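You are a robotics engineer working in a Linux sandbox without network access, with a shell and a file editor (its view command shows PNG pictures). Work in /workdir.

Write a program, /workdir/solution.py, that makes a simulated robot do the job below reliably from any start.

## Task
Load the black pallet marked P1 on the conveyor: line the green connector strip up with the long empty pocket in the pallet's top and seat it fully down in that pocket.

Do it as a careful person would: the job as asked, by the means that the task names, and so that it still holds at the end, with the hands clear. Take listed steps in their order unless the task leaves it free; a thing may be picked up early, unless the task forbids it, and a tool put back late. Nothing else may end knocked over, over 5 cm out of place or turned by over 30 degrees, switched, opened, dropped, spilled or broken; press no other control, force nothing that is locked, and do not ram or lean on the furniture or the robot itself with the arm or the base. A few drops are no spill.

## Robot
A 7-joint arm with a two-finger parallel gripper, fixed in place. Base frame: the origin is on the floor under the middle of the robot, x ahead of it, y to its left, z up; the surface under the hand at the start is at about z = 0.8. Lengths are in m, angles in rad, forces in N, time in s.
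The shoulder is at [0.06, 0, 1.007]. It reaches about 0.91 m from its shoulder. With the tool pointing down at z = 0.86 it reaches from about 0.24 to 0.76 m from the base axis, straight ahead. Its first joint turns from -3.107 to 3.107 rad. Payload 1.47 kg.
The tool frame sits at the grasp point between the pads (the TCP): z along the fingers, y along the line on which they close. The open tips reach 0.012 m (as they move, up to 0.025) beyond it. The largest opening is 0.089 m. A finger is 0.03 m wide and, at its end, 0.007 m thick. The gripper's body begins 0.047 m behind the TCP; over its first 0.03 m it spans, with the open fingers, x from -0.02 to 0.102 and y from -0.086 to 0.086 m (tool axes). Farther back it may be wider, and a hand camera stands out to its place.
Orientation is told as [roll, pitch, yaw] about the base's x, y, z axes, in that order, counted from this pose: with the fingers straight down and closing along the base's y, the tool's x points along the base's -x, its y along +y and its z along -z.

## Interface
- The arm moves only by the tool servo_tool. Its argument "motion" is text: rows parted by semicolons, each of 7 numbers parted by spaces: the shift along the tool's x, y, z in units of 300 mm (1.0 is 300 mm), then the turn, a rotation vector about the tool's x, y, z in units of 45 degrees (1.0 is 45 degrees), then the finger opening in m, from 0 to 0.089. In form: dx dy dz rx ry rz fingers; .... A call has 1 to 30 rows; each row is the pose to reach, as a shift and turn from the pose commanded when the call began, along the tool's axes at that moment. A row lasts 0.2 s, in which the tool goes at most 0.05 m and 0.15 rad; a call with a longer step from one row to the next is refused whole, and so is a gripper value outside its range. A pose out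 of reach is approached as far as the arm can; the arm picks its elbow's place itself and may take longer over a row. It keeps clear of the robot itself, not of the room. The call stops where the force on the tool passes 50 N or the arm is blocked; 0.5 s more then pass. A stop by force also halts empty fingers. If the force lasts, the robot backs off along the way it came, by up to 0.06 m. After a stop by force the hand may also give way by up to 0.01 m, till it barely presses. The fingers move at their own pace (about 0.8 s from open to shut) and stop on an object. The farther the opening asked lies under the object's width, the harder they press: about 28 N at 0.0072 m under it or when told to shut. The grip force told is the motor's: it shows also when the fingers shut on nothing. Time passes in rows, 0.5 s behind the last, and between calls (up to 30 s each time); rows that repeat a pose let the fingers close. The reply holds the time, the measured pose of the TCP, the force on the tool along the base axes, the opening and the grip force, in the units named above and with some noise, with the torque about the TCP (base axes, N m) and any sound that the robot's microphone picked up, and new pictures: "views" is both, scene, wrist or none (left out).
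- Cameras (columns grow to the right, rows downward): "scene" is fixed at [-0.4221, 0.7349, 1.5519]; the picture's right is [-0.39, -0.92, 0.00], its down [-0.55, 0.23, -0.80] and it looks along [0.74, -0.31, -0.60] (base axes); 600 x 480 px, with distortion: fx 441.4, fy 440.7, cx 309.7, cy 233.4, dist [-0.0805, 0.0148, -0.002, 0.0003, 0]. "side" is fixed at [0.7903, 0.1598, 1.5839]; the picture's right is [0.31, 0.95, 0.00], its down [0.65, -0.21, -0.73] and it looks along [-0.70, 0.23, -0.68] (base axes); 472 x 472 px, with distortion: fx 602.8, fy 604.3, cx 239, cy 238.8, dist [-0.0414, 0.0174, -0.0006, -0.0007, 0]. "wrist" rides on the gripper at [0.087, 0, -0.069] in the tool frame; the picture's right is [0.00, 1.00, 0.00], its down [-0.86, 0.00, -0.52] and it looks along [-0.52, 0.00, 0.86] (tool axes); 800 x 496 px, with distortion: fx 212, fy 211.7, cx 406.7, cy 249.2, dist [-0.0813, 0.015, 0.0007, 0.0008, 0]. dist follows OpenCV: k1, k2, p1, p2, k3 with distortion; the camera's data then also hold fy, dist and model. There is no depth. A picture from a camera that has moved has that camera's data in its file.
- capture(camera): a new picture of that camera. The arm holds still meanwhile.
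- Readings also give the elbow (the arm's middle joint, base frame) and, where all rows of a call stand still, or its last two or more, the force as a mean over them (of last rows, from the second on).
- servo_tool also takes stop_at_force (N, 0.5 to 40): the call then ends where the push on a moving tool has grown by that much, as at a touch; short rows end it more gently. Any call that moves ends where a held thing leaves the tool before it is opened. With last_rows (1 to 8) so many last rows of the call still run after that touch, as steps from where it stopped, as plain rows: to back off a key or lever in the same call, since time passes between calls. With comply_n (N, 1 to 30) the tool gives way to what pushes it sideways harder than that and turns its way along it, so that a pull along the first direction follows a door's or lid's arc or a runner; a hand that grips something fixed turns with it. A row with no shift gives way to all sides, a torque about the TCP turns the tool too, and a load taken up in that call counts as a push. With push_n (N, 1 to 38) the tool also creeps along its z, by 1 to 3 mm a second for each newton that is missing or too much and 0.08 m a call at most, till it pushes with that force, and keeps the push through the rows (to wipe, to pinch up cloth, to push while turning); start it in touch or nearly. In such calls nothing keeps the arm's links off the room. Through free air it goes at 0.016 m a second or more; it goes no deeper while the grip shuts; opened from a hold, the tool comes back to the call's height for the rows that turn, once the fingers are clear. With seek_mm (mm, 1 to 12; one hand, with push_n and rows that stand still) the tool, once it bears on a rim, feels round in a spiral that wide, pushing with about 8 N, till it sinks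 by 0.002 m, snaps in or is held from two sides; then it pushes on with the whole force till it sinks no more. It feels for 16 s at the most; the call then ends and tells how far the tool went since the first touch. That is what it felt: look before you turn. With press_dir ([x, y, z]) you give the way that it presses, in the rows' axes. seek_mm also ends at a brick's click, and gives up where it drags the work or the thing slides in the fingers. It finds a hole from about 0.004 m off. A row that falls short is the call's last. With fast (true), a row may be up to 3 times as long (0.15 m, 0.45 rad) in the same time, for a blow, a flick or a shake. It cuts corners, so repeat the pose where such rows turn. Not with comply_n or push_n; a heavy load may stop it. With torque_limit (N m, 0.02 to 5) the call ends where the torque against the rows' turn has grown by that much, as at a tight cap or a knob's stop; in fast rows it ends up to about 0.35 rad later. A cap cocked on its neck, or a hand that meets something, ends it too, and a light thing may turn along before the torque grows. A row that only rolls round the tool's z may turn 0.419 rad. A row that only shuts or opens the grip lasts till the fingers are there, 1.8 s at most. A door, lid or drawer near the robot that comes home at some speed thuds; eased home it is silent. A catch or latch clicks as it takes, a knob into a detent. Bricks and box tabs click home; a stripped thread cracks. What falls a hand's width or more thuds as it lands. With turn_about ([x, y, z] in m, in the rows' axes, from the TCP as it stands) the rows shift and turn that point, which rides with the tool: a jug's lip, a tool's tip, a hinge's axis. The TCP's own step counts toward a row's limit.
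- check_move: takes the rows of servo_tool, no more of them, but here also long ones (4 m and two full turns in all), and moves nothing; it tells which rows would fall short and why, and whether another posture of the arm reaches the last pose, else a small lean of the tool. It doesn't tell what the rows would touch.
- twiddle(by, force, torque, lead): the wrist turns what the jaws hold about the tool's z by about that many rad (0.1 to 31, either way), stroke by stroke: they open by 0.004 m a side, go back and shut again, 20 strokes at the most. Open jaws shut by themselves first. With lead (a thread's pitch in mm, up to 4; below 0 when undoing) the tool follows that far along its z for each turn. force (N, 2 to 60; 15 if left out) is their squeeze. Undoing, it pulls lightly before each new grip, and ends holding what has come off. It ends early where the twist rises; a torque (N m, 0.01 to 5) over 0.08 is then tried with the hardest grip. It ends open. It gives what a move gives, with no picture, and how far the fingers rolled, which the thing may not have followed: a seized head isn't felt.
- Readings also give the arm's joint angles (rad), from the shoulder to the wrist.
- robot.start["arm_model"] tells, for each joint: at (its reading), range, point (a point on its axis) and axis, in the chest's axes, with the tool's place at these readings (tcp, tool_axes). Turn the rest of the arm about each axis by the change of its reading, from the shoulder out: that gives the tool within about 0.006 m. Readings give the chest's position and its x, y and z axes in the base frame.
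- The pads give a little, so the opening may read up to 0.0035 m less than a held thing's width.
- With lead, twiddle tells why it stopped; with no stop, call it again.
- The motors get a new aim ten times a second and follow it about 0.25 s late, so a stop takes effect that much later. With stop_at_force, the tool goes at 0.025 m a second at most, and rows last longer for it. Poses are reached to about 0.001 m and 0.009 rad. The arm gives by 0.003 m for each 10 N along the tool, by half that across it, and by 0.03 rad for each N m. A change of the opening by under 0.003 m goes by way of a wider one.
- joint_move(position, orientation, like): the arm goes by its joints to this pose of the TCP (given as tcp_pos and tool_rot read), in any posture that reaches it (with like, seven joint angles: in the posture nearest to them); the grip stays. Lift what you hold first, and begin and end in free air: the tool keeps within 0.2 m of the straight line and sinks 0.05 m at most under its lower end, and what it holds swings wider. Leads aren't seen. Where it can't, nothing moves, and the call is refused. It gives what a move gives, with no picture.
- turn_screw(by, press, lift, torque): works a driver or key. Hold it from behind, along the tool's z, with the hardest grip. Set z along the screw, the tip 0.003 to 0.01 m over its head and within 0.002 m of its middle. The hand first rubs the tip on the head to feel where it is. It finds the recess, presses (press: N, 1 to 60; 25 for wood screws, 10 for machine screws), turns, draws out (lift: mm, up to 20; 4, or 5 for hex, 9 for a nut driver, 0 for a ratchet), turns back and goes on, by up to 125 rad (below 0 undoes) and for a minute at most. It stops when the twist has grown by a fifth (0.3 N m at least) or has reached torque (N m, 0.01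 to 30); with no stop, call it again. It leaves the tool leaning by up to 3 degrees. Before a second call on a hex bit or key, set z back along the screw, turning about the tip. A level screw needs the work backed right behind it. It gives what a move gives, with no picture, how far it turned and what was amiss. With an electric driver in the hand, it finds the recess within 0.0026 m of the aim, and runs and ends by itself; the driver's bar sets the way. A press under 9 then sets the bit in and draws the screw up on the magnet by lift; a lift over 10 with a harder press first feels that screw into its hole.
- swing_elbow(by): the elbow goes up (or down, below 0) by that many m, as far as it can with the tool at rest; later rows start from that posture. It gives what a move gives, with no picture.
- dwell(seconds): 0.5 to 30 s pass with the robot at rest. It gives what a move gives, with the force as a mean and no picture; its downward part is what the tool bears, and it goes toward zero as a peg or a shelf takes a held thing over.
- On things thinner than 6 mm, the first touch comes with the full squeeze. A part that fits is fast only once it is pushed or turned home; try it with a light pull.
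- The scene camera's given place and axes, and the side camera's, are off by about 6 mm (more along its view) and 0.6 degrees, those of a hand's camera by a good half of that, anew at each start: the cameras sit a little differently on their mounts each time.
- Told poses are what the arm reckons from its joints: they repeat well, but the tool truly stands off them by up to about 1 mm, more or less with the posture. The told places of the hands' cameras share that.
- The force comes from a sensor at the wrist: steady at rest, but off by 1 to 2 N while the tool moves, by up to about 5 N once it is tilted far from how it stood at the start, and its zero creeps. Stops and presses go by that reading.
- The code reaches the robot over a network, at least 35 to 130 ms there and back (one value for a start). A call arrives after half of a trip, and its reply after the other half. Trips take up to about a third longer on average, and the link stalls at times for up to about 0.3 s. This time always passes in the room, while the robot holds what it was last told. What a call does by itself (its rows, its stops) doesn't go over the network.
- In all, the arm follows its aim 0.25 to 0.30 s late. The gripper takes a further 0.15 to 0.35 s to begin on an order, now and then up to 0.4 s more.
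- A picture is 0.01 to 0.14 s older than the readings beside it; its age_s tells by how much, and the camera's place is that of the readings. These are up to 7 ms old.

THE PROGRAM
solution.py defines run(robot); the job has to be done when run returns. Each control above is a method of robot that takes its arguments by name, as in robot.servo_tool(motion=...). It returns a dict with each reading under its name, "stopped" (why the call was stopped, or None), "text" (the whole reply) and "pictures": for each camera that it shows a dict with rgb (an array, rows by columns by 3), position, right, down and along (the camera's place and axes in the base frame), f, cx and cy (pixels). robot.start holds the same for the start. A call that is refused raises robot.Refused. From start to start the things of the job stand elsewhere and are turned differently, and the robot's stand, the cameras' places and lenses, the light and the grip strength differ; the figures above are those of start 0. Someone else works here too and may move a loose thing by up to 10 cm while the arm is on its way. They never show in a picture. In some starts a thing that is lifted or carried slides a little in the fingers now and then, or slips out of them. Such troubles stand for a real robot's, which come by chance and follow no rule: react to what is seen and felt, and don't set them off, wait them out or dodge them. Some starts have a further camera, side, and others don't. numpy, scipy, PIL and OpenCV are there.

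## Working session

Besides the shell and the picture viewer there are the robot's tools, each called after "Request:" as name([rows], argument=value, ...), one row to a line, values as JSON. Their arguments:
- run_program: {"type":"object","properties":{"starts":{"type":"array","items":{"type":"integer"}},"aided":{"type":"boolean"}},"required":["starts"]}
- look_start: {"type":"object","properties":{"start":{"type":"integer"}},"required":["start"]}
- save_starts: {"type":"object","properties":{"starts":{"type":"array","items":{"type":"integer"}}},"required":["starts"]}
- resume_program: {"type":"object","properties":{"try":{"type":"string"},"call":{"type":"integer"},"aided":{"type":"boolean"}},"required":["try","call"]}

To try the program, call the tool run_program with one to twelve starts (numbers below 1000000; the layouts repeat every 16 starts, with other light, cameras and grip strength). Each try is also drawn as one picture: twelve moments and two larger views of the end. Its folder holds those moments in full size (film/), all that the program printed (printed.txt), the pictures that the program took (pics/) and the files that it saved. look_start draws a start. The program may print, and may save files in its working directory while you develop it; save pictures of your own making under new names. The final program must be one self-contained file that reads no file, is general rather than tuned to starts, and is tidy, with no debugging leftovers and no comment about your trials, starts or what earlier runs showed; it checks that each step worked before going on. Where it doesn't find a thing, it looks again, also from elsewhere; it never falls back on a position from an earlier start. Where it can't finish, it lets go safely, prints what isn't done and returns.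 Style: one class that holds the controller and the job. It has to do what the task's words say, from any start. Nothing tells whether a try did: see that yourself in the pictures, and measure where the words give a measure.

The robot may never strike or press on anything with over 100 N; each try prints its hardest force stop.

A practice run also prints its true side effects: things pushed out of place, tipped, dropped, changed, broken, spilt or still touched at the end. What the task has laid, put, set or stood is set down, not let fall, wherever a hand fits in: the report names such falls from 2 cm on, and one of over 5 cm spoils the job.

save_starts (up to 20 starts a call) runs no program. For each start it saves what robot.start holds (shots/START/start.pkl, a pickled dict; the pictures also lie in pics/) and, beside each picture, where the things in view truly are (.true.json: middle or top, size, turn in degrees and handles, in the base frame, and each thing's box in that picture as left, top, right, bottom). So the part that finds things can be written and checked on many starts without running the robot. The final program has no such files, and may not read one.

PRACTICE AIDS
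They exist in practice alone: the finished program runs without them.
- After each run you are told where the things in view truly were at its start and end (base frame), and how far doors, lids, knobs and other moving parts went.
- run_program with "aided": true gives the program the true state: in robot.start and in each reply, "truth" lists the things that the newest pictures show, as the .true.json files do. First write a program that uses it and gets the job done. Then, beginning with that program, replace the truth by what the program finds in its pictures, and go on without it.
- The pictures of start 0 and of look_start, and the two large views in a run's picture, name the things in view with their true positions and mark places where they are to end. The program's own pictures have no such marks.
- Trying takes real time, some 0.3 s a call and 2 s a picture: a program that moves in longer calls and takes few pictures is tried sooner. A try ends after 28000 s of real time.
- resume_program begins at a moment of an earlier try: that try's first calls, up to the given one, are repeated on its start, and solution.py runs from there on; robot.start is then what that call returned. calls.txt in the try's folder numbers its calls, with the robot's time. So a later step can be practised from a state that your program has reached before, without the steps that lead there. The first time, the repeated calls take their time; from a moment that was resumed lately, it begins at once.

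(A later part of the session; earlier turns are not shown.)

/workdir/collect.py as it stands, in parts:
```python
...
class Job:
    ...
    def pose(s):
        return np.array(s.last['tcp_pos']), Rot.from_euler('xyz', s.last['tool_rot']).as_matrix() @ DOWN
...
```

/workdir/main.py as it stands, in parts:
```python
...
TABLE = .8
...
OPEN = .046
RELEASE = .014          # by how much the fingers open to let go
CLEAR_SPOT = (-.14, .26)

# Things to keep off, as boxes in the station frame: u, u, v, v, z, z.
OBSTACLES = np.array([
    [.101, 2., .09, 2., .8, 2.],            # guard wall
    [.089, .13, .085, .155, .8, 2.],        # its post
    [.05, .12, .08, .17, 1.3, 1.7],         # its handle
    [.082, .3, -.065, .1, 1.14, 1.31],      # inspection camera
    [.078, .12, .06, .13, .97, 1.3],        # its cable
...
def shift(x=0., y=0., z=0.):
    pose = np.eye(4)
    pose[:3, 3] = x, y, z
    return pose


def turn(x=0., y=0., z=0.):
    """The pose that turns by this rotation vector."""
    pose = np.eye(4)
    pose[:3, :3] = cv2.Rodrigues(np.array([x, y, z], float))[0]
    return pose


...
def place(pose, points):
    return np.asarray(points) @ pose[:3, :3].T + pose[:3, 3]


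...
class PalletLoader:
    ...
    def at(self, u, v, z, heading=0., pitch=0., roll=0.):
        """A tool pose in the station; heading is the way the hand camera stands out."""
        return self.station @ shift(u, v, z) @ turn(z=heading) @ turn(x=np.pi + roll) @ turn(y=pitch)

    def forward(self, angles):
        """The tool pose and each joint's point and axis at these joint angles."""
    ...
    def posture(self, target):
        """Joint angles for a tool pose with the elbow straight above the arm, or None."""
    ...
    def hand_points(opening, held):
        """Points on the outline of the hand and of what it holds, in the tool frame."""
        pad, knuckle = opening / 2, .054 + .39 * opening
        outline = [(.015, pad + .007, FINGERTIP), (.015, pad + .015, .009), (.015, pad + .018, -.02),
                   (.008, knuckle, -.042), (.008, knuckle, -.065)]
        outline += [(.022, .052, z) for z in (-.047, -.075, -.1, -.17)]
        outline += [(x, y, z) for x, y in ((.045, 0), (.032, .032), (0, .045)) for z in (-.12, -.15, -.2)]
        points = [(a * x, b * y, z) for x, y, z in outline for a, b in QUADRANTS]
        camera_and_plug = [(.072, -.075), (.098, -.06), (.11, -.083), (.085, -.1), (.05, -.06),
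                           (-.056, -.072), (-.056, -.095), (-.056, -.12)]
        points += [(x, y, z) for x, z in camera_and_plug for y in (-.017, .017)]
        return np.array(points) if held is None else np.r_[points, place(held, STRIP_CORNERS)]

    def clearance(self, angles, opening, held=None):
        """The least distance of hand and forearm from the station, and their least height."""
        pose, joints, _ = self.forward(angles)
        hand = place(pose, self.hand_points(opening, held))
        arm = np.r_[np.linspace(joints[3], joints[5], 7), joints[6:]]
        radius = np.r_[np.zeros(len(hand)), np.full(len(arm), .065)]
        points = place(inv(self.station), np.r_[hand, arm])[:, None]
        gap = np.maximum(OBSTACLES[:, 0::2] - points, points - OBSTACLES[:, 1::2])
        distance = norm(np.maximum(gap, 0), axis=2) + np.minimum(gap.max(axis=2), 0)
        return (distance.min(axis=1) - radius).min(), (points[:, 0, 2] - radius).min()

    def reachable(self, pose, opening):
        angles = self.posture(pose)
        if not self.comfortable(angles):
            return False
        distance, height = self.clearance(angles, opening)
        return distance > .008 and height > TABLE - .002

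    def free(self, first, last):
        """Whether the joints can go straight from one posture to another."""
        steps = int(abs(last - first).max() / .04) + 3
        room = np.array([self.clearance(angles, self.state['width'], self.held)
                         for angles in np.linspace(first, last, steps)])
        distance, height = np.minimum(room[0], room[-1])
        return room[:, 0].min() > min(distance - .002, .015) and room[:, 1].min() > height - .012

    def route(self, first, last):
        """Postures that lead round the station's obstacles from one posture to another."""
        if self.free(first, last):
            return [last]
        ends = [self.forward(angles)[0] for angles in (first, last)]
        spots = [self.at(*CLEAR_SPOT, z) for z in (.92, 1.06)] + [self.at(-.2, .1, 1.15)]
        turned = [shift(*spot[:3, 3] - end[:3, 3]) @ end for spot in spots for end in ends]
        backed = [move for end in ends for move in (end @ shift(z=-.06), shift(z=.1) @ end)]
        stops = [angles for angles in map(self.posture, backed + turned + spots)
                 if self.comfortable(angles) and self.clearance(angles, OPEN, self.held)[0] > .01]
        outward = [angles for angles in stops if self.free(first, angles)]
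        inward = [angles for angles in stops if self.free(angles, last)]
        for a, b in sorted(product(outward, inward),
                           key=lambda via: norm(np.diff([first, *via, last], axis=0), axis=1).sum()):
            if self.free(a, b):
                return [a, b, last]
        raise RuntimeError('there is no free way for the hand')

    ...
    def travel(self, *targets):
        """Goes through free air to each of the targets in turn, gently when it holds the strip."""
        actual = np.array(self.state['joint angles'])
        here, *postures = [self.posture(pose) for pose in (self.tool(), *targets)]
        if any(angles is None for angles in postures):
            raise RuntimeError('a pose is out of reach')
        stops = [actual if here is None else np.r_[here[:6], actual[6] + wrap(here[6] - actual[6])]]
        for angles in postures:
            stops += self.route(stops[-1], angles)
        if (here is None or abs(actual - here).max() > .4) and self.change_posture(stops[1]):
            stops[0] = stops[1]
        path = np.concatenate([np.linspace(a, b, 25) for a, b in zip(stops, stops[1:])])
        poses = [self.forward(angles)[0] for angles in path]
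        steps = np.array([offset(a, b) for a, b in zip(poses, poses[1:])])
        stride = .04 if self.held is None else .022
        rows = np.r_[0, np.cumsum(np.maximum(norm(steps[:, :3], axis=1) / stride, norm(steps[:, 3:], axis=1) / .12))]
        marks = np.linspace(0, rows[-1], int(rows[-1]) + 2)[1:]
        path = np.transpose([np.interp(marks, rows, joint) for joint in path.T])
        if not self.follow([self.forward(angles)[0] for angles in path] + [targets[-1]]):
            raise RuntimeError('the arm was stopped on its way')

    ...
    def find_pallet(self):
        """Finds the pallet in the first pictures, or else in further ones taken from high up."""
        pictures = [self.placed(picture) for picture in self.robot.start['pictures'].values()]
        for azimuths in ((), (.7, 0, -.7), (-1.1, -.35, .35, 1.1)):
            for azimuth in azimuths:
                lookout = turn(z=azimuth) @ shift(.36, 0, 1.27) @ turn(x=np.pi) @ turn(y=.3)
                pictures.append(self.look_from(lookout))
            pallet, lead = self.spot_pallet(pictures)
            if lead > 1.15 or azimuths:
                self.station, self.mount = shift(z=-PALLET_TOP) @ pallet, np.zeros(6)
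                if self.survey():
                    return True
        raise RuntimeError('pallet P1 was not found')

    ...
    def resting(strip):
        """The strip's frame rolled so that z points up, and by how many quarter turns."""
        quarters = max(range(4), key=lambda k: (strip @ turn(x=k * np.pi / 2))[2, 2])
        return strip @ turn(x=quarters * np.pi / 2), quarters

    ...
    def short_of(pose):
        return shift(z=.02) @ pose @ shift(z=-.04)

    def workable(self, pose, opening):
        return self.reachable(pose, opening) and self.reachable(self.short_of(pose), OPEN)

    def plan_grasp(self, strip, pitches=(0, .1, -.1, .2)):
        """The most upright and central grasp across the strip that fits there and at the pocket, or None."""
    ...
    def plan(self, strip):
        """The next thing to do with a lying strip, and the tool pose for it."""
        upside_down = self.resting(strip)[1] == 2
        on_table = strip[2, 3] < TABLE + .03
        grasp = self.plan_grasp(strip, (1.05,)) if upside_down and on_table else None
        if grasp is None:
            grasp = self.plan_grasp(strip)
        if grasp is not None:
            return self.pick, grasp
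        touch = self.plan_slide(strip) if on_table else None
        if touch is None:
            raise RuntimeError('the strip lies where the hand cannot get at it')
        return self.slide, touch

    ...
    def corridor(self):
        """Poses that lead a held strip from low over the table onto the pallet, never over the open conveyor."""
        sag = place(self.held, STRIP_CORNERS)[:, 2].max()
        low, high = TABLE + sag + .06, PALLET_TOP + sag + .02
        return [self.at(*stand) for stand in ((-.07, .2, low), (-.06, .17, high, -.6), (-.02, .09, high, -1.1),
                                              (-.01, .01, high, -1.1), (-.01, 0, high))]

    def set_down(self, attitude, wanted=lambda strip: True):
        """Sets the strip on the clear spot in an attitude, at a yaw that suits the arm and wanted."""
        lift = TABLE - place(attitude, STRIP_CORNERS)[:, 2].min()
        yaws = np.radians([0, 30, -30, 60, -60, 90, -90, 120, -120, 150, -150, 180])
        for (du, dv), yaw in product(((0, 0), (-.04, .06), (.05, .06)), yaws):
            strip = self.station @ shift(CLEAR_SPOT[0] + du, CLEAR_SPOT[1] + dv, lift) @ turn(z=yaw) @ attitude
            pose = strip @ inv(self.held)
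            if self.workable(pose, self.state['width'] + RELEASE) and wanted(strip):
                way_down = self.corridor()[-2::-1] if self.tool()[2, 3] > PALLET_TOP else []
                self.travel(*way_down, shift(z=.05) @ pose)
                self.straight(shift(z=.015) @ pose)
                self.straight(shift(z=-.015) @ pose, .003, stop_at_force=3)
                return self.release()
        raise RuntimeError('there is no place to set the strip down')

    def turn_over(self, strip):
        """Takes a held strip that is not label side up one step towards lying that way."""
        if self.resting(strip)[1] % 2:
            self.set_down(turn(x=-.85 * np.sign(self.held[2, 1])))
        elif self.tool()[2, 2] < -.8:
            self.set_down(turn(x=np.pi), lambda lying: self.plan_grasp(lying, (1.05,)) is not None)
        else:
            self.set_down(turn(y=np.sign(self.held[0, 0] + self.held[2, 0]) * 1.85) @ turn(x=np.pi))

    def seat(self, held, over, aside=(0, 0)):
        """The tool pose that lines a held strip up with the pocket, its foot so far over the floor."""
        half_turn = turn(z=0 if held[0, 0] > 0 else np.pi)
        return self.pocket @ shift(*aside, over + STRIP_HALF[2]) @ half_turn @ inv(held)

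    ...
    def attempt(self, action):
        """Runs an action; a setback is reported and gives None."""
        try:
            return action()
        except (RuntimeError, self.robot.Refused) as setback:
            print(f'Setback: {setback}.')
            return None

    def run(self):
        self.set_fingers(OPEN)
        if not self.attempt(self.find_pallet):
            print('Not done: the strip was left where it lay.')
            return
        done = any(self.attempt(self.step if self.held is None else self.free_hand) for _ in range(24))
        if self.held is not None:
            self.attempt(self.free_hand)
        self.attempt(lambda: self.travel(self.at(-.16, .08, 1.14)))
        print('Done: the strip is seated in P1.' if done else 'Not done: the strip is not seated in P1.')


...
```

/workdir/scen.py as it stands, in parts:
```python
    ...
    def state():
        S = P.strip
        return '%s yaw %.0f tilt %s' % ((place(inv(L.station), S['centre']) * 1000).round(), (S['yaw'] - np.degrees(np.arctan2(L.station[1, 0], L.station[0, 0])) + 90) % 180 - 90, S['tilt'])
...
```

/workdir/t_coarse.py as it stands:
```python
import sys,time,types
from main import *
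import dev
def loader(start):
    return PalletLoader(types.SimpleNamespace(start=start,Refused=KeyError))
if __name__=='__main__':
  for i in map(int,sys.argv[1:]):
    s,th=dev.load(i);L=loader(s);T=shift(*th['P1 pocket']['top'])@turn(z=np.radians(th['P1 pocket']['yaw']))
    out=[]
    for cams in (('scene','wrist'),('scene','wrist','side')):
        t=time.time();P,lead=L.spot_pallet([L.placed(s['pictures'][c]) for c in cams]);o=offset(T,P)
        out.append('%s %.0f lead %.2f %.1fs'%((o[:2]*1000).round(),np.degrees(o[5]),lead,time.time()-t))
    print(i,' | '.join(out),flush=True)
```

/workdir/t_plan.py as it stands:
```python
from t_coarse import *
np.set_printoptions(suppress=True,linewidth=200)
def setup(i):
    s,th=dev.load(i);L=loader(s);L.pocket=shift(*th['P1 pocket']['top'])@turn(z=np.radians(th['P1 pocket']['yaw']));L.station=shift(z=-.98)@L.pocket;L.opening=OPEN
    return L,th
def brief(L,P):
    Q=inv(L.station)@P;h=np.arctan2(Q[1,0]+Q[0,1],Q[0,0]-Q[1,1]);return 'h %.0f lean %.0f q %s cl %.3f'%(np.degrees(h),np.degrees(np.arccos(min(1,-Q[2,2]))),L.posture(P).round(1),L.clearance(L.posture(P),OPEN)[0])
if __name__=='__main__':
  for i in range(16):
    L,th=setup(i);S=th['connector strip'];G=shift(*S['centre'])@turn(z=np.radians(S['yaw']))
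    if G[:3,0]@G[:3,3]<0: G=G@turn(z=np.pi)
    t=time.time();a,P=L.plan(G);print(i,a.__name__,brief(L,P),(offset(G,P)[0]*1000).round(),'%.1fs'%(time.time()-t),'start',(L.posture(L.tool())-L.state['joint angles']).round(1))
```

```bash
cd /workdir && cp main.py main_v2.py && python3 - <<'E'
s=open('main.py').read()
def rep(a,b):
    global s
    assert s.count(a)==1,(s.count(a),a)
    s=s.replace(a,b)
rep("for z in (-.12, -.15, -.2)]","for z in np.linspace(-.12, -.285, 6)]")
rep("""        pose, joints, _ = self.forward(angles)
        hand = place(pose, self.hand_points(opening, held))
        arm = np.r_[np.linspace(joints[3], joints[5], 7), joints[6:]]
""","""        pose, joints, axes = self.forward(angles)
        if self.station is None:
            return np.inf, pose[2, 3]
        hand = place(pose, self.hand_points(opening, held))
        arm = np.r_[np.linspace(joints[3], joints[5], 7), joints[5] + np.outer((-.04, .04), axes[5])]
""")
rep("""    def free(self, first, last):
        \"\"\"Whether the joints can go straight from one posture to another.\"\"\"
""","""    def free(self, first, last, slack=.004):
        \"\"\"Whether the joints can go straight between two postures, with at most slack less room than there.\"\"\"
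""")
rep("return room[:, 0].min() > min(distance - .002, .015) and","return room[:, 0].min() > min(distance, .018) - slack and")
rep("""        spots = [self.at(*CLEAR_SPOT, z) for z in (.92, 1.06)] + [self.at(-.2, .1, 1.15)]
""","""        spots = [self.at(*spot) for spot in ((*CLEAR_SPOT, .92), (*CLEAR_SPOT, 1.06), (-.2, .1, 1.15), (-.06, 0, 1.06))]
""")
rep("""        outward = [angles for angles in stops if self.free(first, angles)]
        inward = [angles for angles in stops if self.free(angles, last)]
        for a, b in sorted(product(outward, inward),
                           key=lambda via: norm(np.diff([first, *via, last], axis=0), axis=1).sum()):
            if self.free(a, b):
                return [a, b, last]
""","""        for slack in (.004, .012):
            outward = [angles for angles in stops if self.free(first, angles, slack)]
            inward = [angles for angles in stops if self.free(angles, last, slack)]
            for a, b in sorted(product(outward, inward),
                               key=lambda via: norm(np.diff([first, *via, last], axis=0), axis=1).sum()):
                if self.free(a, b, slack):
                    return [a, b, last]
""")
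rep("stride = .04 if self.held is None else .022","stride = .04 if self.held is None else .03")
rep("""        for azimuths in ((), (.7, 0, -.7), (-1.1, -.35, .35, 1.1)):
""","""        for azimuths in ((), (.7, 0, -.7), (-1.1, -.35, .35, 1.1)):
            self.station = None
""")
rep("(-.01, .01, high, -1.1), (-.01, 0, high))]","(-.018, .01, high, -1.1), (-.018, 0, high))]")
rep("self.corridor()[-2::-1] if","self.corridor()[::-1] if")
rep("for _ in range(24))","for _ in range(40))")
open('main.py','w').write(s)
E
cat > t_lim.py <<'E'
from t_plan import *
def lim(L,pose,op,held=None):
    q=L.posture(pose);pose,joints,axes=L.forward(q);hand=place(pose,L.hand_points(op,held));arm=np.r_[np.linspace(joints[3], joints[5], 7), joints[5] + np.outer((-.04, .04), axes[5])]
    r=np.r_[np.zeros(len(hand)),np.full(len(arm),.065)];p=place(inv(L.station),np.r_[hand,arm])[:,None];gap=np.maximum(OBSTACLES[:,0::2]-p,p-OBSTACLES[:,1::2]);d=norm(np.maximum(gap,0),axis=2)+np.minimum(gap.max(axis=2),0)-r[:,None]
    i,j=np.unravel_index(d.argmin(),d.shape);return '%.0f/o%d/%s'%(d.min()*1000,j,(place(inv(pose),np.r_[hand,arm][i])*1000).round().astype(int).tolist())
for i in range(16):
    L,th=setup(i);S=th['connector strip'];held=shift(z=.0225)@turn(x=np.pi);L.held=held;L.state['width']=.03
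    print(i,place(inv(L.station),S['centre'])[:2].round(2),'base',inv(L.station)[:2,3].round(2),[lim(L,p,.03,held) for p in L.corridor()[2:]],lim(L,L.seat(held,.016),OPEN),lim(L,L.seat(held,.045),OPEN))
E
python3 t_lim.py
```

```text
0 [-0.08  0.47] base [-0.59  0.04] ['25/o10/[44, 15, 30]', '25/o10/[-44, 15, 30]', '18/o3/[85, 17, -100]'] 14/o3/[85, 17, -100] -3/o3/[85, 17, -100]
1 [0.01 0.31] base [-0.64 -0.11] ['25/o10/[44, 15, 30]', '25/o10/[-44, 15, 30]', '18/o3/[85, -17, -100]'] 14/o3/[85, 17, -100] -3/o3/[85, 17, -100]
2 [0.04 0.39] base [-0.59  0.34] ['25/o10/[44, 15, 30]', '25/o10/[44, 15, 30]', '18/o3/[85, 17, -100]'] 14/o3/[85, -17, -100] -3/o3/[85, -17, -100]
3 [-0.14  0.26] base [-0.69 -0.06] ['25/o10/[44, 15, 30]', '25/o10/[-44, 15, 30]', '18/o3/[85, 17, -100]'] 14/o3/[85, -17, -100] -3/o3/[85, 17, -100]
4 [-0.13  0.36] base [-0.59 -0.01] ['25/o10/[44, 15, 30]', '25/o10/[-44, 15, 30]', '18/o3/[85, 17, -100]'] 14/o3/[85, 17, -100] -3/o3/[85, 17, -100]
5 [-0.24  0.32] base [-0.59 -0.06] ['25/o10/[44, 15, 30]', '25/o10/[-44, 15, 30]', '18/o3/[85, -17, -100]'] 14/o3/[85, -17, -100] -3/o3/[85, 17, -100]
6 [-0.02  0.23] base [-0.59 -0.11] ['25/o10/[44, 15, 30]', '25/o10/[-44, 15, 30]', '18/o3/[85, -17, -100]'] 14/o3/[85, 17, -100] -3/o3/[85, -17, -100]
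7 [-0.23  0.35] base [-0.69  0.09] ['25/o10/[44, 15, 30]', '25/o10/[-44, 15, 30]', '18/o3/[85, 17, -100]'] 14/o3/[85, 17, -100] -3/o3/[85, 17, -100]
8 [-0.09  0.26] base [-0.59 -0.06] ['25/o10/[44, 15, 30]', '25/o10/[44, 15, 30]', '18/o3/[85, 17, -100]'] 14/o3/[85, 17, -100] -3/o3/[85, 17, -100]
9 [-0.2   0.27] base [-0.59  0.09] ['25/o10/[44, 15, 30]', '25/o10/[-44, 15, 30]', '18/o3/[85, 17, -100]'] 14/o3/[85, 17, -100] -3/o3/[85, 17, -100]
10 [-0.08  0.61] base [-0.64  0.04] ['25/o10/[44, 15, 30]', '25/o10/[-44, 15, 30]', '18/o3/[85, -17, -100]'] 14/o3/[85, 17, -100] -3/o3/[85, -17, -100]
11 [-0.06  0.42] base [-0.59 -0.11] ['25/o10/[44, 15, 30]', '25/o10/[-44, 15, 30]', '18/o3/[85, -17, -100]'] 14/o3/[85, 17, -100] -3/o3/[85, -17, -100]
12 [-0.13  0.28] base [-0.59 -0.11] ['25/o10/[44, 15, 30]', '25/o10/[-44, 15, 30]', '18/o3/[85, -17, -100]'] 14/o3/[85, 17, -100] -3/o3/[85, -17, -100]
13 [0.03 0.32] base [-0.54 -0.11] ['25/o10/[44, 15, 30]', '25/o10/[-44, 15, 30]', '18/o3/[85, -17, -100]'] 14/o3/[85, 17, -100] -3/o3/[85, -17, -100]
14 [-0.04  0.2 ] base [-0.64  0.04] ['25/o10/[44, 15, 30]', '25/o10/[-44, 15, 30]', '18/o3/[85, -17, -100]'] 14/o3/[85, 17, -100] -3/o3/[85, -17, -100]
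15 [-0.26  0.14] base [-0.69 -0.06] ['25/o10/[44, 15, 30]', '25/o10/[-44, 15, 30]', '18/o3/[85, 17, -100]'] 14/o3/[85, -17, -100] -3/o3/[85, 17, -100]
```

```bash
cd /workdir && python3 - <<'E'
s=open('main.py').read()
def rep(a,b):
    global s
    assert s.count(a)==1,(s.count(a),a)
    s=s.replace(a,b)
rep("""        for (du, dv), yaw in product(((0, 0), (-.04, .06), (.05, .06)), yaws):
""","""        for dv, du, yaw in product((0, .07, .14), (0, -.05, .06), yaws):
""")
open('main.py','w').write(s)
E
cat > t_turn.py <<'E'
from t_plan import *
class Stop(Exception): pass
for i in map(int,sys.argv[1:]):
    L,th=setup(i);out=[];t0=time.time()
    def trav(*t): raise Stop(t[-1])
    L.travel=trav
    def tryit(G,g):
        L.held=inv(g)@G;L.tool=lambda:g;L.state=dict(L.state,width=.015 if L.resting(G)[1]%2 else .03)
        try: L.turn_over(G)
        except Stop as s:
            P=shift(z=-.05)@s.args[0];r=brief(L,P);S=P@L.held
            try: n=len(L.route(L.posture(L.short_of(g)),L.posture(s.args[0])))
            except RuntimeError: n='NOWAY'
            L.held=None;return '%s %s r%s'%(place(inv(L.station),S[:3,3])[:2].round(2),r,n),S
        except RuntimeError as e: L.held=None;return 'FAIL '+str(e),None
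    for q in (1,3):
        G=L.station@shift(-.1,.25,.815)@turn(z=.5)@turn(x=q*np.pi/2);a,g=L.plan(G);out.append('side '+tryit(G,g)[0])
    G=L.station@shift(-.1,.25,.8075)@turn(z=1.2)@turn(x=np.pi);g=L.plan_grasp(G);r,S=tryit(G,g);out.append('flat '+r)
    if S is not None:
        a,g=L.plan(S);out.append('grasp '+brief(L,g));r,S=tryit(S,g);out.append('topple '+r)
    print(i,'\n   '.join(out),'%.0fs'%(time.time()-t0),flush=True)
E
python3 t_turn.py 0 1 2 3 7 13 10 15
```

```text
0 side [-0.14  0.26] h 0 lean 41 q [ 1.6  0.6  0.   1.6 -0.5  1.5  1. ] cl 0.131 r3
   side [-0.14  0.26] h 30 lean 41 q [ 1.   0.4  0.   2.   0.8  1.1 -0.8] cl 0.013 r3
   flat [-0.14  0.26] h -30 lean 0 q [1.4 0.2 0.  2.2 0.  0.7 1.1] cl 0.084 r1
   grasp h -30 lean 60 q [ 1.8  0.3  0.   2.3 -1.3  1.1  2.5] cl 0.142
   topple [-0.14  0.26] h 90 lean 46 q [ 1.6  0.7  0.   1.5 -0.5  1.6 -0.6] cl 0.169 r1 2s
1 side [-0.14  0.26] h 30 lean 41 q [ 1.8  0.9  0.   1.1 -0.6  1.5  0.7] cl 0.145 r3
   side [-0.14  0.26] h -150 lean 41 q [ 1.8  0.9  0.   1.1 -0.6  1.5 -2.5] cl 0.145 r3
   flat [-0.14  0.26] h -30 lean 0 q [1.5 0.6 0.  1.6 0.  0.9 1.3] cl 0.082 r1
   grasp h -30 lean 60 q [ 1.9  0.7  0.   1.6 -1.2  1.2  2.3] cl 0.142
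   topple [-0.14  0.26] h 120 lean 46 q [ 1.8  1.   0.   1.  -0.7  1.6 -0.9] cl 0.155 r1 3s
2 side [-0.14  0.26] h -0 lean 41 q [ 0.2  0.1  0.   2.4 -0.9  1.   0.8] cl 0.131 r3
   side [-0.14  0.26] h 30 lean 41 q [-0.5  0.4  0.   1.9  0.4  1.4 -1.2] cl 0.013 r3
   flat [-0.08  0.26] h 90 lean 0 q [-0.2  0.2  0.   2.3 -0.   0.7 -1.7] cl 0.109 r1
   grasp h -90 lean 60 q [ 0.3  0.4  0.   2.1 -1.   1.3  2.6] cl 0.109
   topple [-0.14  0.26] h -150 lean 46 q [-0.5 -0.2  0.   2.8  1.4  0.7  0.9] cl 0.052 r3 6s
3 side [-0.14  0.26] h 30 lean 41 q [ 1.7  0.9  0.   1.2 -0.7  1.4  0.6] cl 0.159 r3
   side [-0.14  0.26] h -150 lean 41 q [ 1.7  0.9  0.   1.2 -0.7  1.4 -2.5] cl 0.159 r3
   flat [-0.14  0.26] h -30 lean 0 q [ 1.4  0.7  0.   1.5 -0.   1.   1.1] cl 0.083 r1
   grasp h -30 lean 60 q [ 1.7  0.7  0.   1.7 -1.3  1.1  2.3] cl 0.142
   topple [-0.14  0.26] h 120 lean 46 q [ 1.7  0.9  0.   1.1 -0.7  1.5 -1. ] cl 0.167 r1 2s
7 side [-0.14  0.26] h 0 lean 41 q [ 1.4  0.8  0.   1.4 -0.6  1.5  0.8] cl 0.131 r3
   side [-0.14  0.26] h 30 lean 41 q [ 0.9  0.6  0.   1.6  0.7  1.3 -0.7] cl 0.011 r3
   flat [-0.14  0.26] h -30 lean 0 q [ 1.2  0.4  0.   1.9 -0.   0.8  0.9] cl 0.090 r1
   grasp h -30 lean 60 q [ 1.5  0.4  0.   2.2 -1.5  1.   2.5] cl 0.142
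   topple [-0.14  0.26] h 90 lean 46 q [ 1.5  0.8  0.   1.2 -0.6  1.6 -0.7] cl 0.169 r1 1s
13 side [-0.14  0.26] h -0 lean 41 q [ 1.   0.8  0.   1.3 -0.4  1.7  1.1] cl 0.131 r3
   side [-0.14  0.26] h -120 lean 41 q [ 1.1  0.4  0.   2.1 -0.9  1.  -2.4] cl 0.112 r3
   flat [-0.14  0.26] h 0 lean 0 q [0.8 0.3 0.  2.1 0.  0.8 0.8] cl 0.081 r1
   grasp h 0 lean 60 q [ 1.2  0.3  0.   2.4 -1.6  0.9  2.6] cl 0.069
   topple [-0.14  0.26] h 90 lean 46 q [ 1.1  0.9  0.   1.1 -0.4  1.9 -0.5] cl 0.126 r1 2s
10 side [-0.14  0.26] h 0 lean 41 q [ 1.6  0.8  0.   1.4 -0.5  1.6  0.9] cl 0.131 r3
   side [-0.14  0.26] h 30 lean 41 q [ 1.   0.5  0.   1.8  0.8  1.2 -0.7] cl 0.010 r3
   flat [-0.14  0.26] h -30 lean 0 q [1.3 0.4 0.  2.  0.  0.8 1. ] cl 0.086 r1
   grasp h -30 lean 60 q [ 1.7  0.4  0.   2.2 -1.4  1.1  2.5] cl 0.142
   topple [-0.14  0.26] h 90 lean 46 q [ 1.6  0.8  0.   1.2 -0.5  1.7 -0.7] cl 0.169 r1 2s
15 side [-0.14  0.26] h 30 lean 41 q [ 1.7  0.9  0.   1.2 -0.7  1.4  0.6] cl 0.159 r3
   side [-0.14  0.26] h -150 lean 41 q [ 1.7  0.9  0.   1.2 -0.7  1.4 -2.5] cl 0.159 r3
   flat [-0.14  0.26] h -30 lean 0 q [ 1.4  0.7  0.   1.5 -0.   1.   1.1] cl 0.083 r1
   grasp h -30 lean 60 q [ 1.7  0.7  0.   1.7 -1.3  1.1  2.3] cl 0.142
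   topple [-0.14  0.26] h 120 lean 46 q [ 1.7  0.9  0.   1.1 -0.7  1.5 -1. ] cl 0.167 r1 2s
```

```bash
cd /workdir && python3 - <<'E'
s=open('main.py').read()
def rep(a,b):
    global s
    assert s.count(a)==1,(s.count(a),a)
    s=s.replace(a,b)
rep("def reachable(self, pose, opening):","def reachable(self, pose, opening, room=.008):")
rep("return distance > .008 and height > TABLE - .002","return distance > room and height > TABLE - .002")
rep("""    def workable(self, pose, opening):
        return self.reachable(pose, opening) and self.reachable(self.short_of(pose), OPEN)
""","""    def workable(self, pose, opening, room=.008):
        return self.reachable(pose, opening, room) and self.reachable(self.short_of(pose), OPEN, room)
""")
rep("if self.workable(pose, self.state['width'] + RELEASE) and wanted(strip):","if self.workable(pose, self.state['width'] + RELEASE, .03) and wanted(strip):")
rep("""            self.set_down(turn(x=np.pi), lambda lying: self.plan_grasp(lying, (1.05,)) is not None)
""","""            self.set_down(turn(x=np.pi), lambda lying: all(self.plan_grasp(lying @ turn(z=yaw), (STEEP,)) is not None
                                                           for yaw in (-.12, .12)))
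""")
rep("self.plan_grasp(strip, (1.05,)) if","self.plan_grasp(strip, (STEEP,)) if")
rep("CLEAR_SPOT = (-.14, .26)\n","STEEP = 1.05            # the hand's lean when it takes the strip in order to tip it over\nCLEAR_SPOT = (-.14, .26)\n")
rep("except (RuntimeError, self.robot.Refused) as setback","except (RuntimeError, ValueError, self.robot.Refused) as setback")
open('main.py','w').write(s)
E
(python3 t_turn.py 0 1 2 3 4 5 6 7 > /tmp/a.txt & python3 t_turn.py 8 9 10 11 12 13 14 15 > /tmp/b.txt; wait); cat /tmp/a.txt /tmp/b.txt | sed 's/  */ /g' | cut -c1-100
```

```text
0 side [-0.14 0.26] h 0 lean 41 q [ 1.6 0.6 0. 1.6 -0.5 1.5 1. ] cl 0.131 r3
 side [-0.14 0.26] h -120 lean 41 q [ 1.6 0.2 0. 2.3 -1.1 0.8 -2.5] cl 0.112 r3
 flat [-0.14 0.26] h -30 lean 0 q [1.4 0.2 0. 2.2 0. 0.7 1.1] cl 0.084 r1
 grasp h -30 lean 60 q [ 1.8 0.3 0. 2.3 -1.3 1.1 2.5] cl 0.142
 topple [-0.14 0.26] h 90 lean 46 q [ 1.6 0.7 0. 1.5 -0.5 1.6 -0.6] cl 0.169 r1 2s
1 side [-0.14 0.26] h 30 lean 41 q [ 1.8 0.9 0. 1.1 -0.6 1.5 0.7] cl 0.145 r3
 side [-0.14 0.26] h -150 lean 41 q [ 1.8 0.9 0. 1.1 -0.6 1.5 -2.5] cl 0.145 r3
 flat [-0.14 0.26] h -30 lean 0 q [1.5 0.6 0. 1.6 0. 0.9 1.3] cl 0.082 r1
 grasp h -30 lean 60 q [ 1.9 0.7 0. 1.6 -1.2 1.2 2.3] cl 0.142
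 topple [-0.14 0.26] h 120 lean 46 q [ 1.8 1. 0. 1. -0.7 1.6 -0.9] cl 0.155 r1 2s
2 side [-0.14 0.26] h -0 lean 41 q [ 0.2 0.1 0. 2.4 -0.9 1. 0.8] cl 0.131 r3
 side [-0.14 0.26] h 150 lean 41 q [ 0.1 0.3 0. 2.1 -0.6 1.3 -2.2] cl 0.098 r3
 flat [-0.08 0.26] h 90 lean 0 q [-0.2 0.2 0. 2.3 -0. 0.7 -1.7] cl 0.109 r1
 grasp h -90 lean 60 q [ 0.3 0.4 0. 2.1 -1. 1.3 2.6] cl 0.109
 topple [-0.14 0.26] h -150 lean 46 q [-0.5 -0.2 0. 2.8 1.4 0.7 0.9] cl 0.052 r3 5s
3 side [-0.14 0.26] h 30 lean 41 q [ 1.7 0.9 0. 1.2 -0.7 1.4 0.6] cl 0.159 r3
 side [-0.14 0.26] h -150 lean 41 q [ 1.7 0.9 0. 1.2 -0.7 1.4 -2.5] cl 0.159 r3
 flat [-0.14 0.26] h -30 lean 0 q [ 1.4 0.7 0. 1.5 -0. 1. 1.1] cl 0.083 r1
 grasp h -30 lean 60 q [ 1.7 0.7 0. 1.7 -1.3 1.1 2.3] cl 0.142
 topple [-0.14 0.26] h 120 lean 46 q [ 1.7 0.9 0. 1.1 -0.7 1.5 -1. ] cl 0.167 r1 2s
4 side [-0.14 0.26] h 0 lean 41 q [ 1.7 0.8 0. 1.3 -0.4 1.6 1. ] cl 0.131 r3
 side [-0.14 0.26] h -120 lean 41 q [ 1.7 0.3 0. 2.2 -1. 0.9 -2.5] cl 0.112 r3
 flat [-0.14 0.26] h -30 lean 0 q [1.4 0.3 0. 2.1 0. 0.8 1.2] cl 0.083 r1
 grasp h -30 lean 60 q [ 1.9 0.4 0. 2.1 -1.2 1.2 2.5] cl 0.142
 topple [-0.14 0.26] h 90 lean 46 q [ 1.7 0.9 0. 1.2 -0.5 1.8 -0.6] cl 0.164 r1 2s
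5 side [-0.14 0.26] h -0 lean 41 q [ 0.9 0.8 0. 1.4 -0.4 1.6 1. ] cl 0.131 r3
 side [-0.14 0.26] h -120 lean 41 q [ 1. 0.3 0. 2.2 -1. 0.9 -2.5] cl 0.112 r3
 flat [-0.14 0.26] h -30 lean 0 q [ 0.7 0.3 0. 2.1 -0. 0.8 1.2] cl 0.082 r1
 grasp h -30 lean 60 q [ 1.1 0.4 0. 2.1 -1.2 1.2 2.5] cl 0.142
 topple [-0.14 0.26] h 90 lean 46 q [ 0.9 0.8 0. 1.2 -0.4 1.8 -0.6] cl 0.161 r1 2s
6 side [-0.14 0.26] h 30 lean 41 q [ 1.8 0.8 0. 1.3 -0.6 1.5 0.7] cl 0.144 r3
 side [-0.14 0.26] h -150 lean 41 q [ 1.8 0.8 0. 1.3 -0.6 1.5 -2.4] cl 0.144 r3
 flat [-0.14 0.26] h -30 lean 0 q [1.6 0.5 0. 1.8 0. 0.9 1.3] cl 0.082 r1
 grasp h -30 lean 60 q [ 2. 0.7 0. 1.7 -1.1 1.3 2.4] cl 0.142
 topple [-0.14 0.26] h 120 lean 46 q [ 1.9 0.9 0. 1.2 -0.6 1.6 -0.8] cl 0.153 r1 2s
7 side [-0.14 0.26] h 0 lean 41 q [ 1.4 0.8 0. 1.4 -0.6 1.5 0.8] cl 0.131 r3
 side [-0.14 0.26] h -150 lean 41 q [ 1.5 0.5 0. 1.8 -0.8 1.1 -2.5] cl 0.159 r3
 flat [-0.14 0.26] h -30 lean 0 q [ 1.2 0.4 0. 1.9 -0. 0.8 0.9] cl 0.090 r1
 grasp h -30 lean 60 q [ 1.5 0.4 0. 2.2 -1.5 1. 2.5] cl 0.142
 topple [-0.14 0.26] h 90 lean 46 q [ 1.5 0.8 0. 1.2 -0.6 1.6 -0.7] cl 0.169 r1 2s
8 side [-0.14 0.26] h 0 lean 41 q [ 1.7 1. 0. 1. -0.4 1.7 1. ] cl 0.128 r3
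 side [-0.14 0.26] h -120 lean 41 q [ 1.8 0.4 0. 2. -0.9 1. -2.5] cl 0.112 r3
 flat [-0.14 0.26] h -30 lean 0 q [1.5 0.4 0. 1.9 0. 0.8 1.3] cl 0.082 r1
 grasp h -30 lean 60 q [ 1.9 0.6 0. 1.9 -1.2 1.2 2.4] cl 0.142
 topple [-0.14 0.26] h 120 lean 46 q [ 1.8 0.7 0. 1.5 -0.7 1.5 -0.8] cl 0.167 r1 2s
9 side [-0.14 0.26] h 0 lean 41 q [ 1.5 0.5 0. 1.8 -0.5 1.4 1. ] cl 0.131 r3
 side [-0.14 0.26] h 150 lean 41 q [ 1.4 0.7 0. 1.5 -0.3 1.7 -1.9] cl 0.098 r3
 flat [-0.14 0.26] h -60 lean 0 q [1.3 0.2 0. 2.3 0. 0.7 1.5] cl 0.074 r1
 grasp h -60 lean 60 q [ 1.7 0.5 0. 2. -0.9 1.4 2.6] cl 0.163
 topple [-0.14 0.26] h 60 lean 46 q [ 1.4 0.8 0. 1.3 -0.3 1.8 -0.3] cl 0.086 r1 3s
10 side [-0.14 0.26] h 0 lean 41 q [ 1.6 0.8 0. 1.4 -0.5 1.6 0.9] cl 0.131 r3
 side [-0.14 0.26] h -150 lean 41 q [ 1.6 0.5 0. 1.8 -0.8 1.2 -2.4] cl 0.159 r3
 flat [-0.14 0.26] h -30 lean 0 q [1.3 0.4 0. 2. 0. 0.8 1. ] cl 0.086 r1
 grasp h -30 lean 60 q [ 1.7 0.4 0. 2.2 -1.4 1.1 2.5] cl 0.142
 topple [-0.14 0.26] h 90 lean 46 q [ 1.6 0.8 0. 1.2 -0.5 1.7 -0.7] cl 0.169 r1 2s
11 side [-0.14 0.26] h 30 lean 41 q [ 1.8 0.8 0. 1.3 -0.6 1.5 0.7] cl 0.144 r3
 side [-0.14 0.26] h -150 lean 41 q [ 1.8 0.8 0. 1.3 -0.6 1.5 -2.4] cl 0.144 r3
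 flat [-0.14 0.26] h -30 lean 0 q [ 1.6 0.5 0. 1.8 -0. 0.9 1.3] cl 0.082 r1
 grasp h -30 lean 60 q [ 2. 0.7 0. 1.7 -1.1 1.3 2.4] cl 0.142
 topple [-0.14 0.26] h 120 lean 46 q [ 1.9 0.9 0. 1.2 -0.6 1.6 -0.8] cl 0.153 r1 2s
12 side [-0.14 0.26] h 30 lean 41 q [ 1.8 0.8 0. 1.3 -0.6 1.5 0.7] cl 0.144 r3
 side [-0.14 0.26] h -150 lean 41 q [ 1.8 0.8 0. 1.3 -0.6 1.5 -2.4] cl 0.144 r3
 flat [-0.14 0.26] h -30 lean 0 q [ 1.6 0.5 0. 1.8 -0. 0.9 1.3] cl 0.082 r1
 grasp h -30 lean 60 q [ 2. 0.7 0. 1.7 -1.1 1.3 2.4] cl 0.142
 topple [-0.14 0.26] h 120 lean 46 q [ 1.9 0.9 0. 1.2 -0.6 1.6 -0.8] cl 0.153 r1 2s
13 side [-0.14 0.26] h -0 lean 41 q [ 1. 0.8 0. 1.3 -0.4 1.7 1.1] cl 0.131 r3
 side [-0.14 0.26] h -120 lean 41 q [ 1.1 0.4 0. 2.1 -0.9 1. -2.4] cl 0.112 r3
 flat [-0.14 0.26] h -30 lean 0 q [0.8 0.3 0. 2.1 0. 0.8 1.4] cl 0.081 r1
 grasp h -30 lean 60 q [ 1.3 0.5 0. 2. -1.1 1.3 2.5] cl 0.142
 topple [-0.14 0.26] h 90 lean 46 q [ 1.1 0.9 0. 1.1 -0.4 1.9 -0.5] cl 0.126 r1 2s
14 side [-0.14 0.26] h 0 lean 41 q [ 1.6 0.8 0. 1.4 -0.5 1.5 0.9] cl 0.131 r3
 side [-0.14 0.26] h -150 lean 41 q [ 1.6 0.5 0. 1.8 -0.8 1.2 -2.4] cl 0.159 r3
 flat [-0.14 0.26] h -30 lean 0 q [1.3 0.4 0. 2. 0. 0.8 1. ] cl 0.085 r1
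 grasp h -30 lean 60 q [ 1.7 0.4 0. 2.2 -1.4 1.1 2.5] cl 0.142
 topple [-0.14 0.26] h 90 lean 46 q [ 1.6 0.8 0. 1.2 -0.5 1.7 -0.7] cl 0.169 r1 2s
15 side [-0.14 0.26] h 30 lean 41 q [ 1.7 0.9 0. 1.2 -0.7 1.4 0.6] cl 0.159 r3
 side [-0.14 0.26] h -150 lean 41 q [ 1.7 0.9 0. 1.2 -0.7 1.4 -2.5] cl 0.159 r3
 flat [-0.14 0.26] h -30 lean 0 q [ 1.4 0.7 0. 1.5 -0. 1. 1.1] cl 0.083 r1
 grasp h -30 lean 60 q [ 1.7 0.7 0. 1.7 -1.3 1.1 2.3] cl 0.142
 topple [-0.14 0.26] h 120 lean 46 q [ 1.7 0.9 0. 1.1 -0.7 1.5 -1. ] cl 0.167 r1 2s
```

```bash
cd /workdir && (cat main.py tracer.py scen.py; echo "POOL=['flip','rollp','rollm','d14','d10','d08','d065','d05','d02','rimx','rimX','rimy','rimY','rimyaw'];COUNT=4") > solution.py && python3 -c "import solution"
```

```text
(no output)
```

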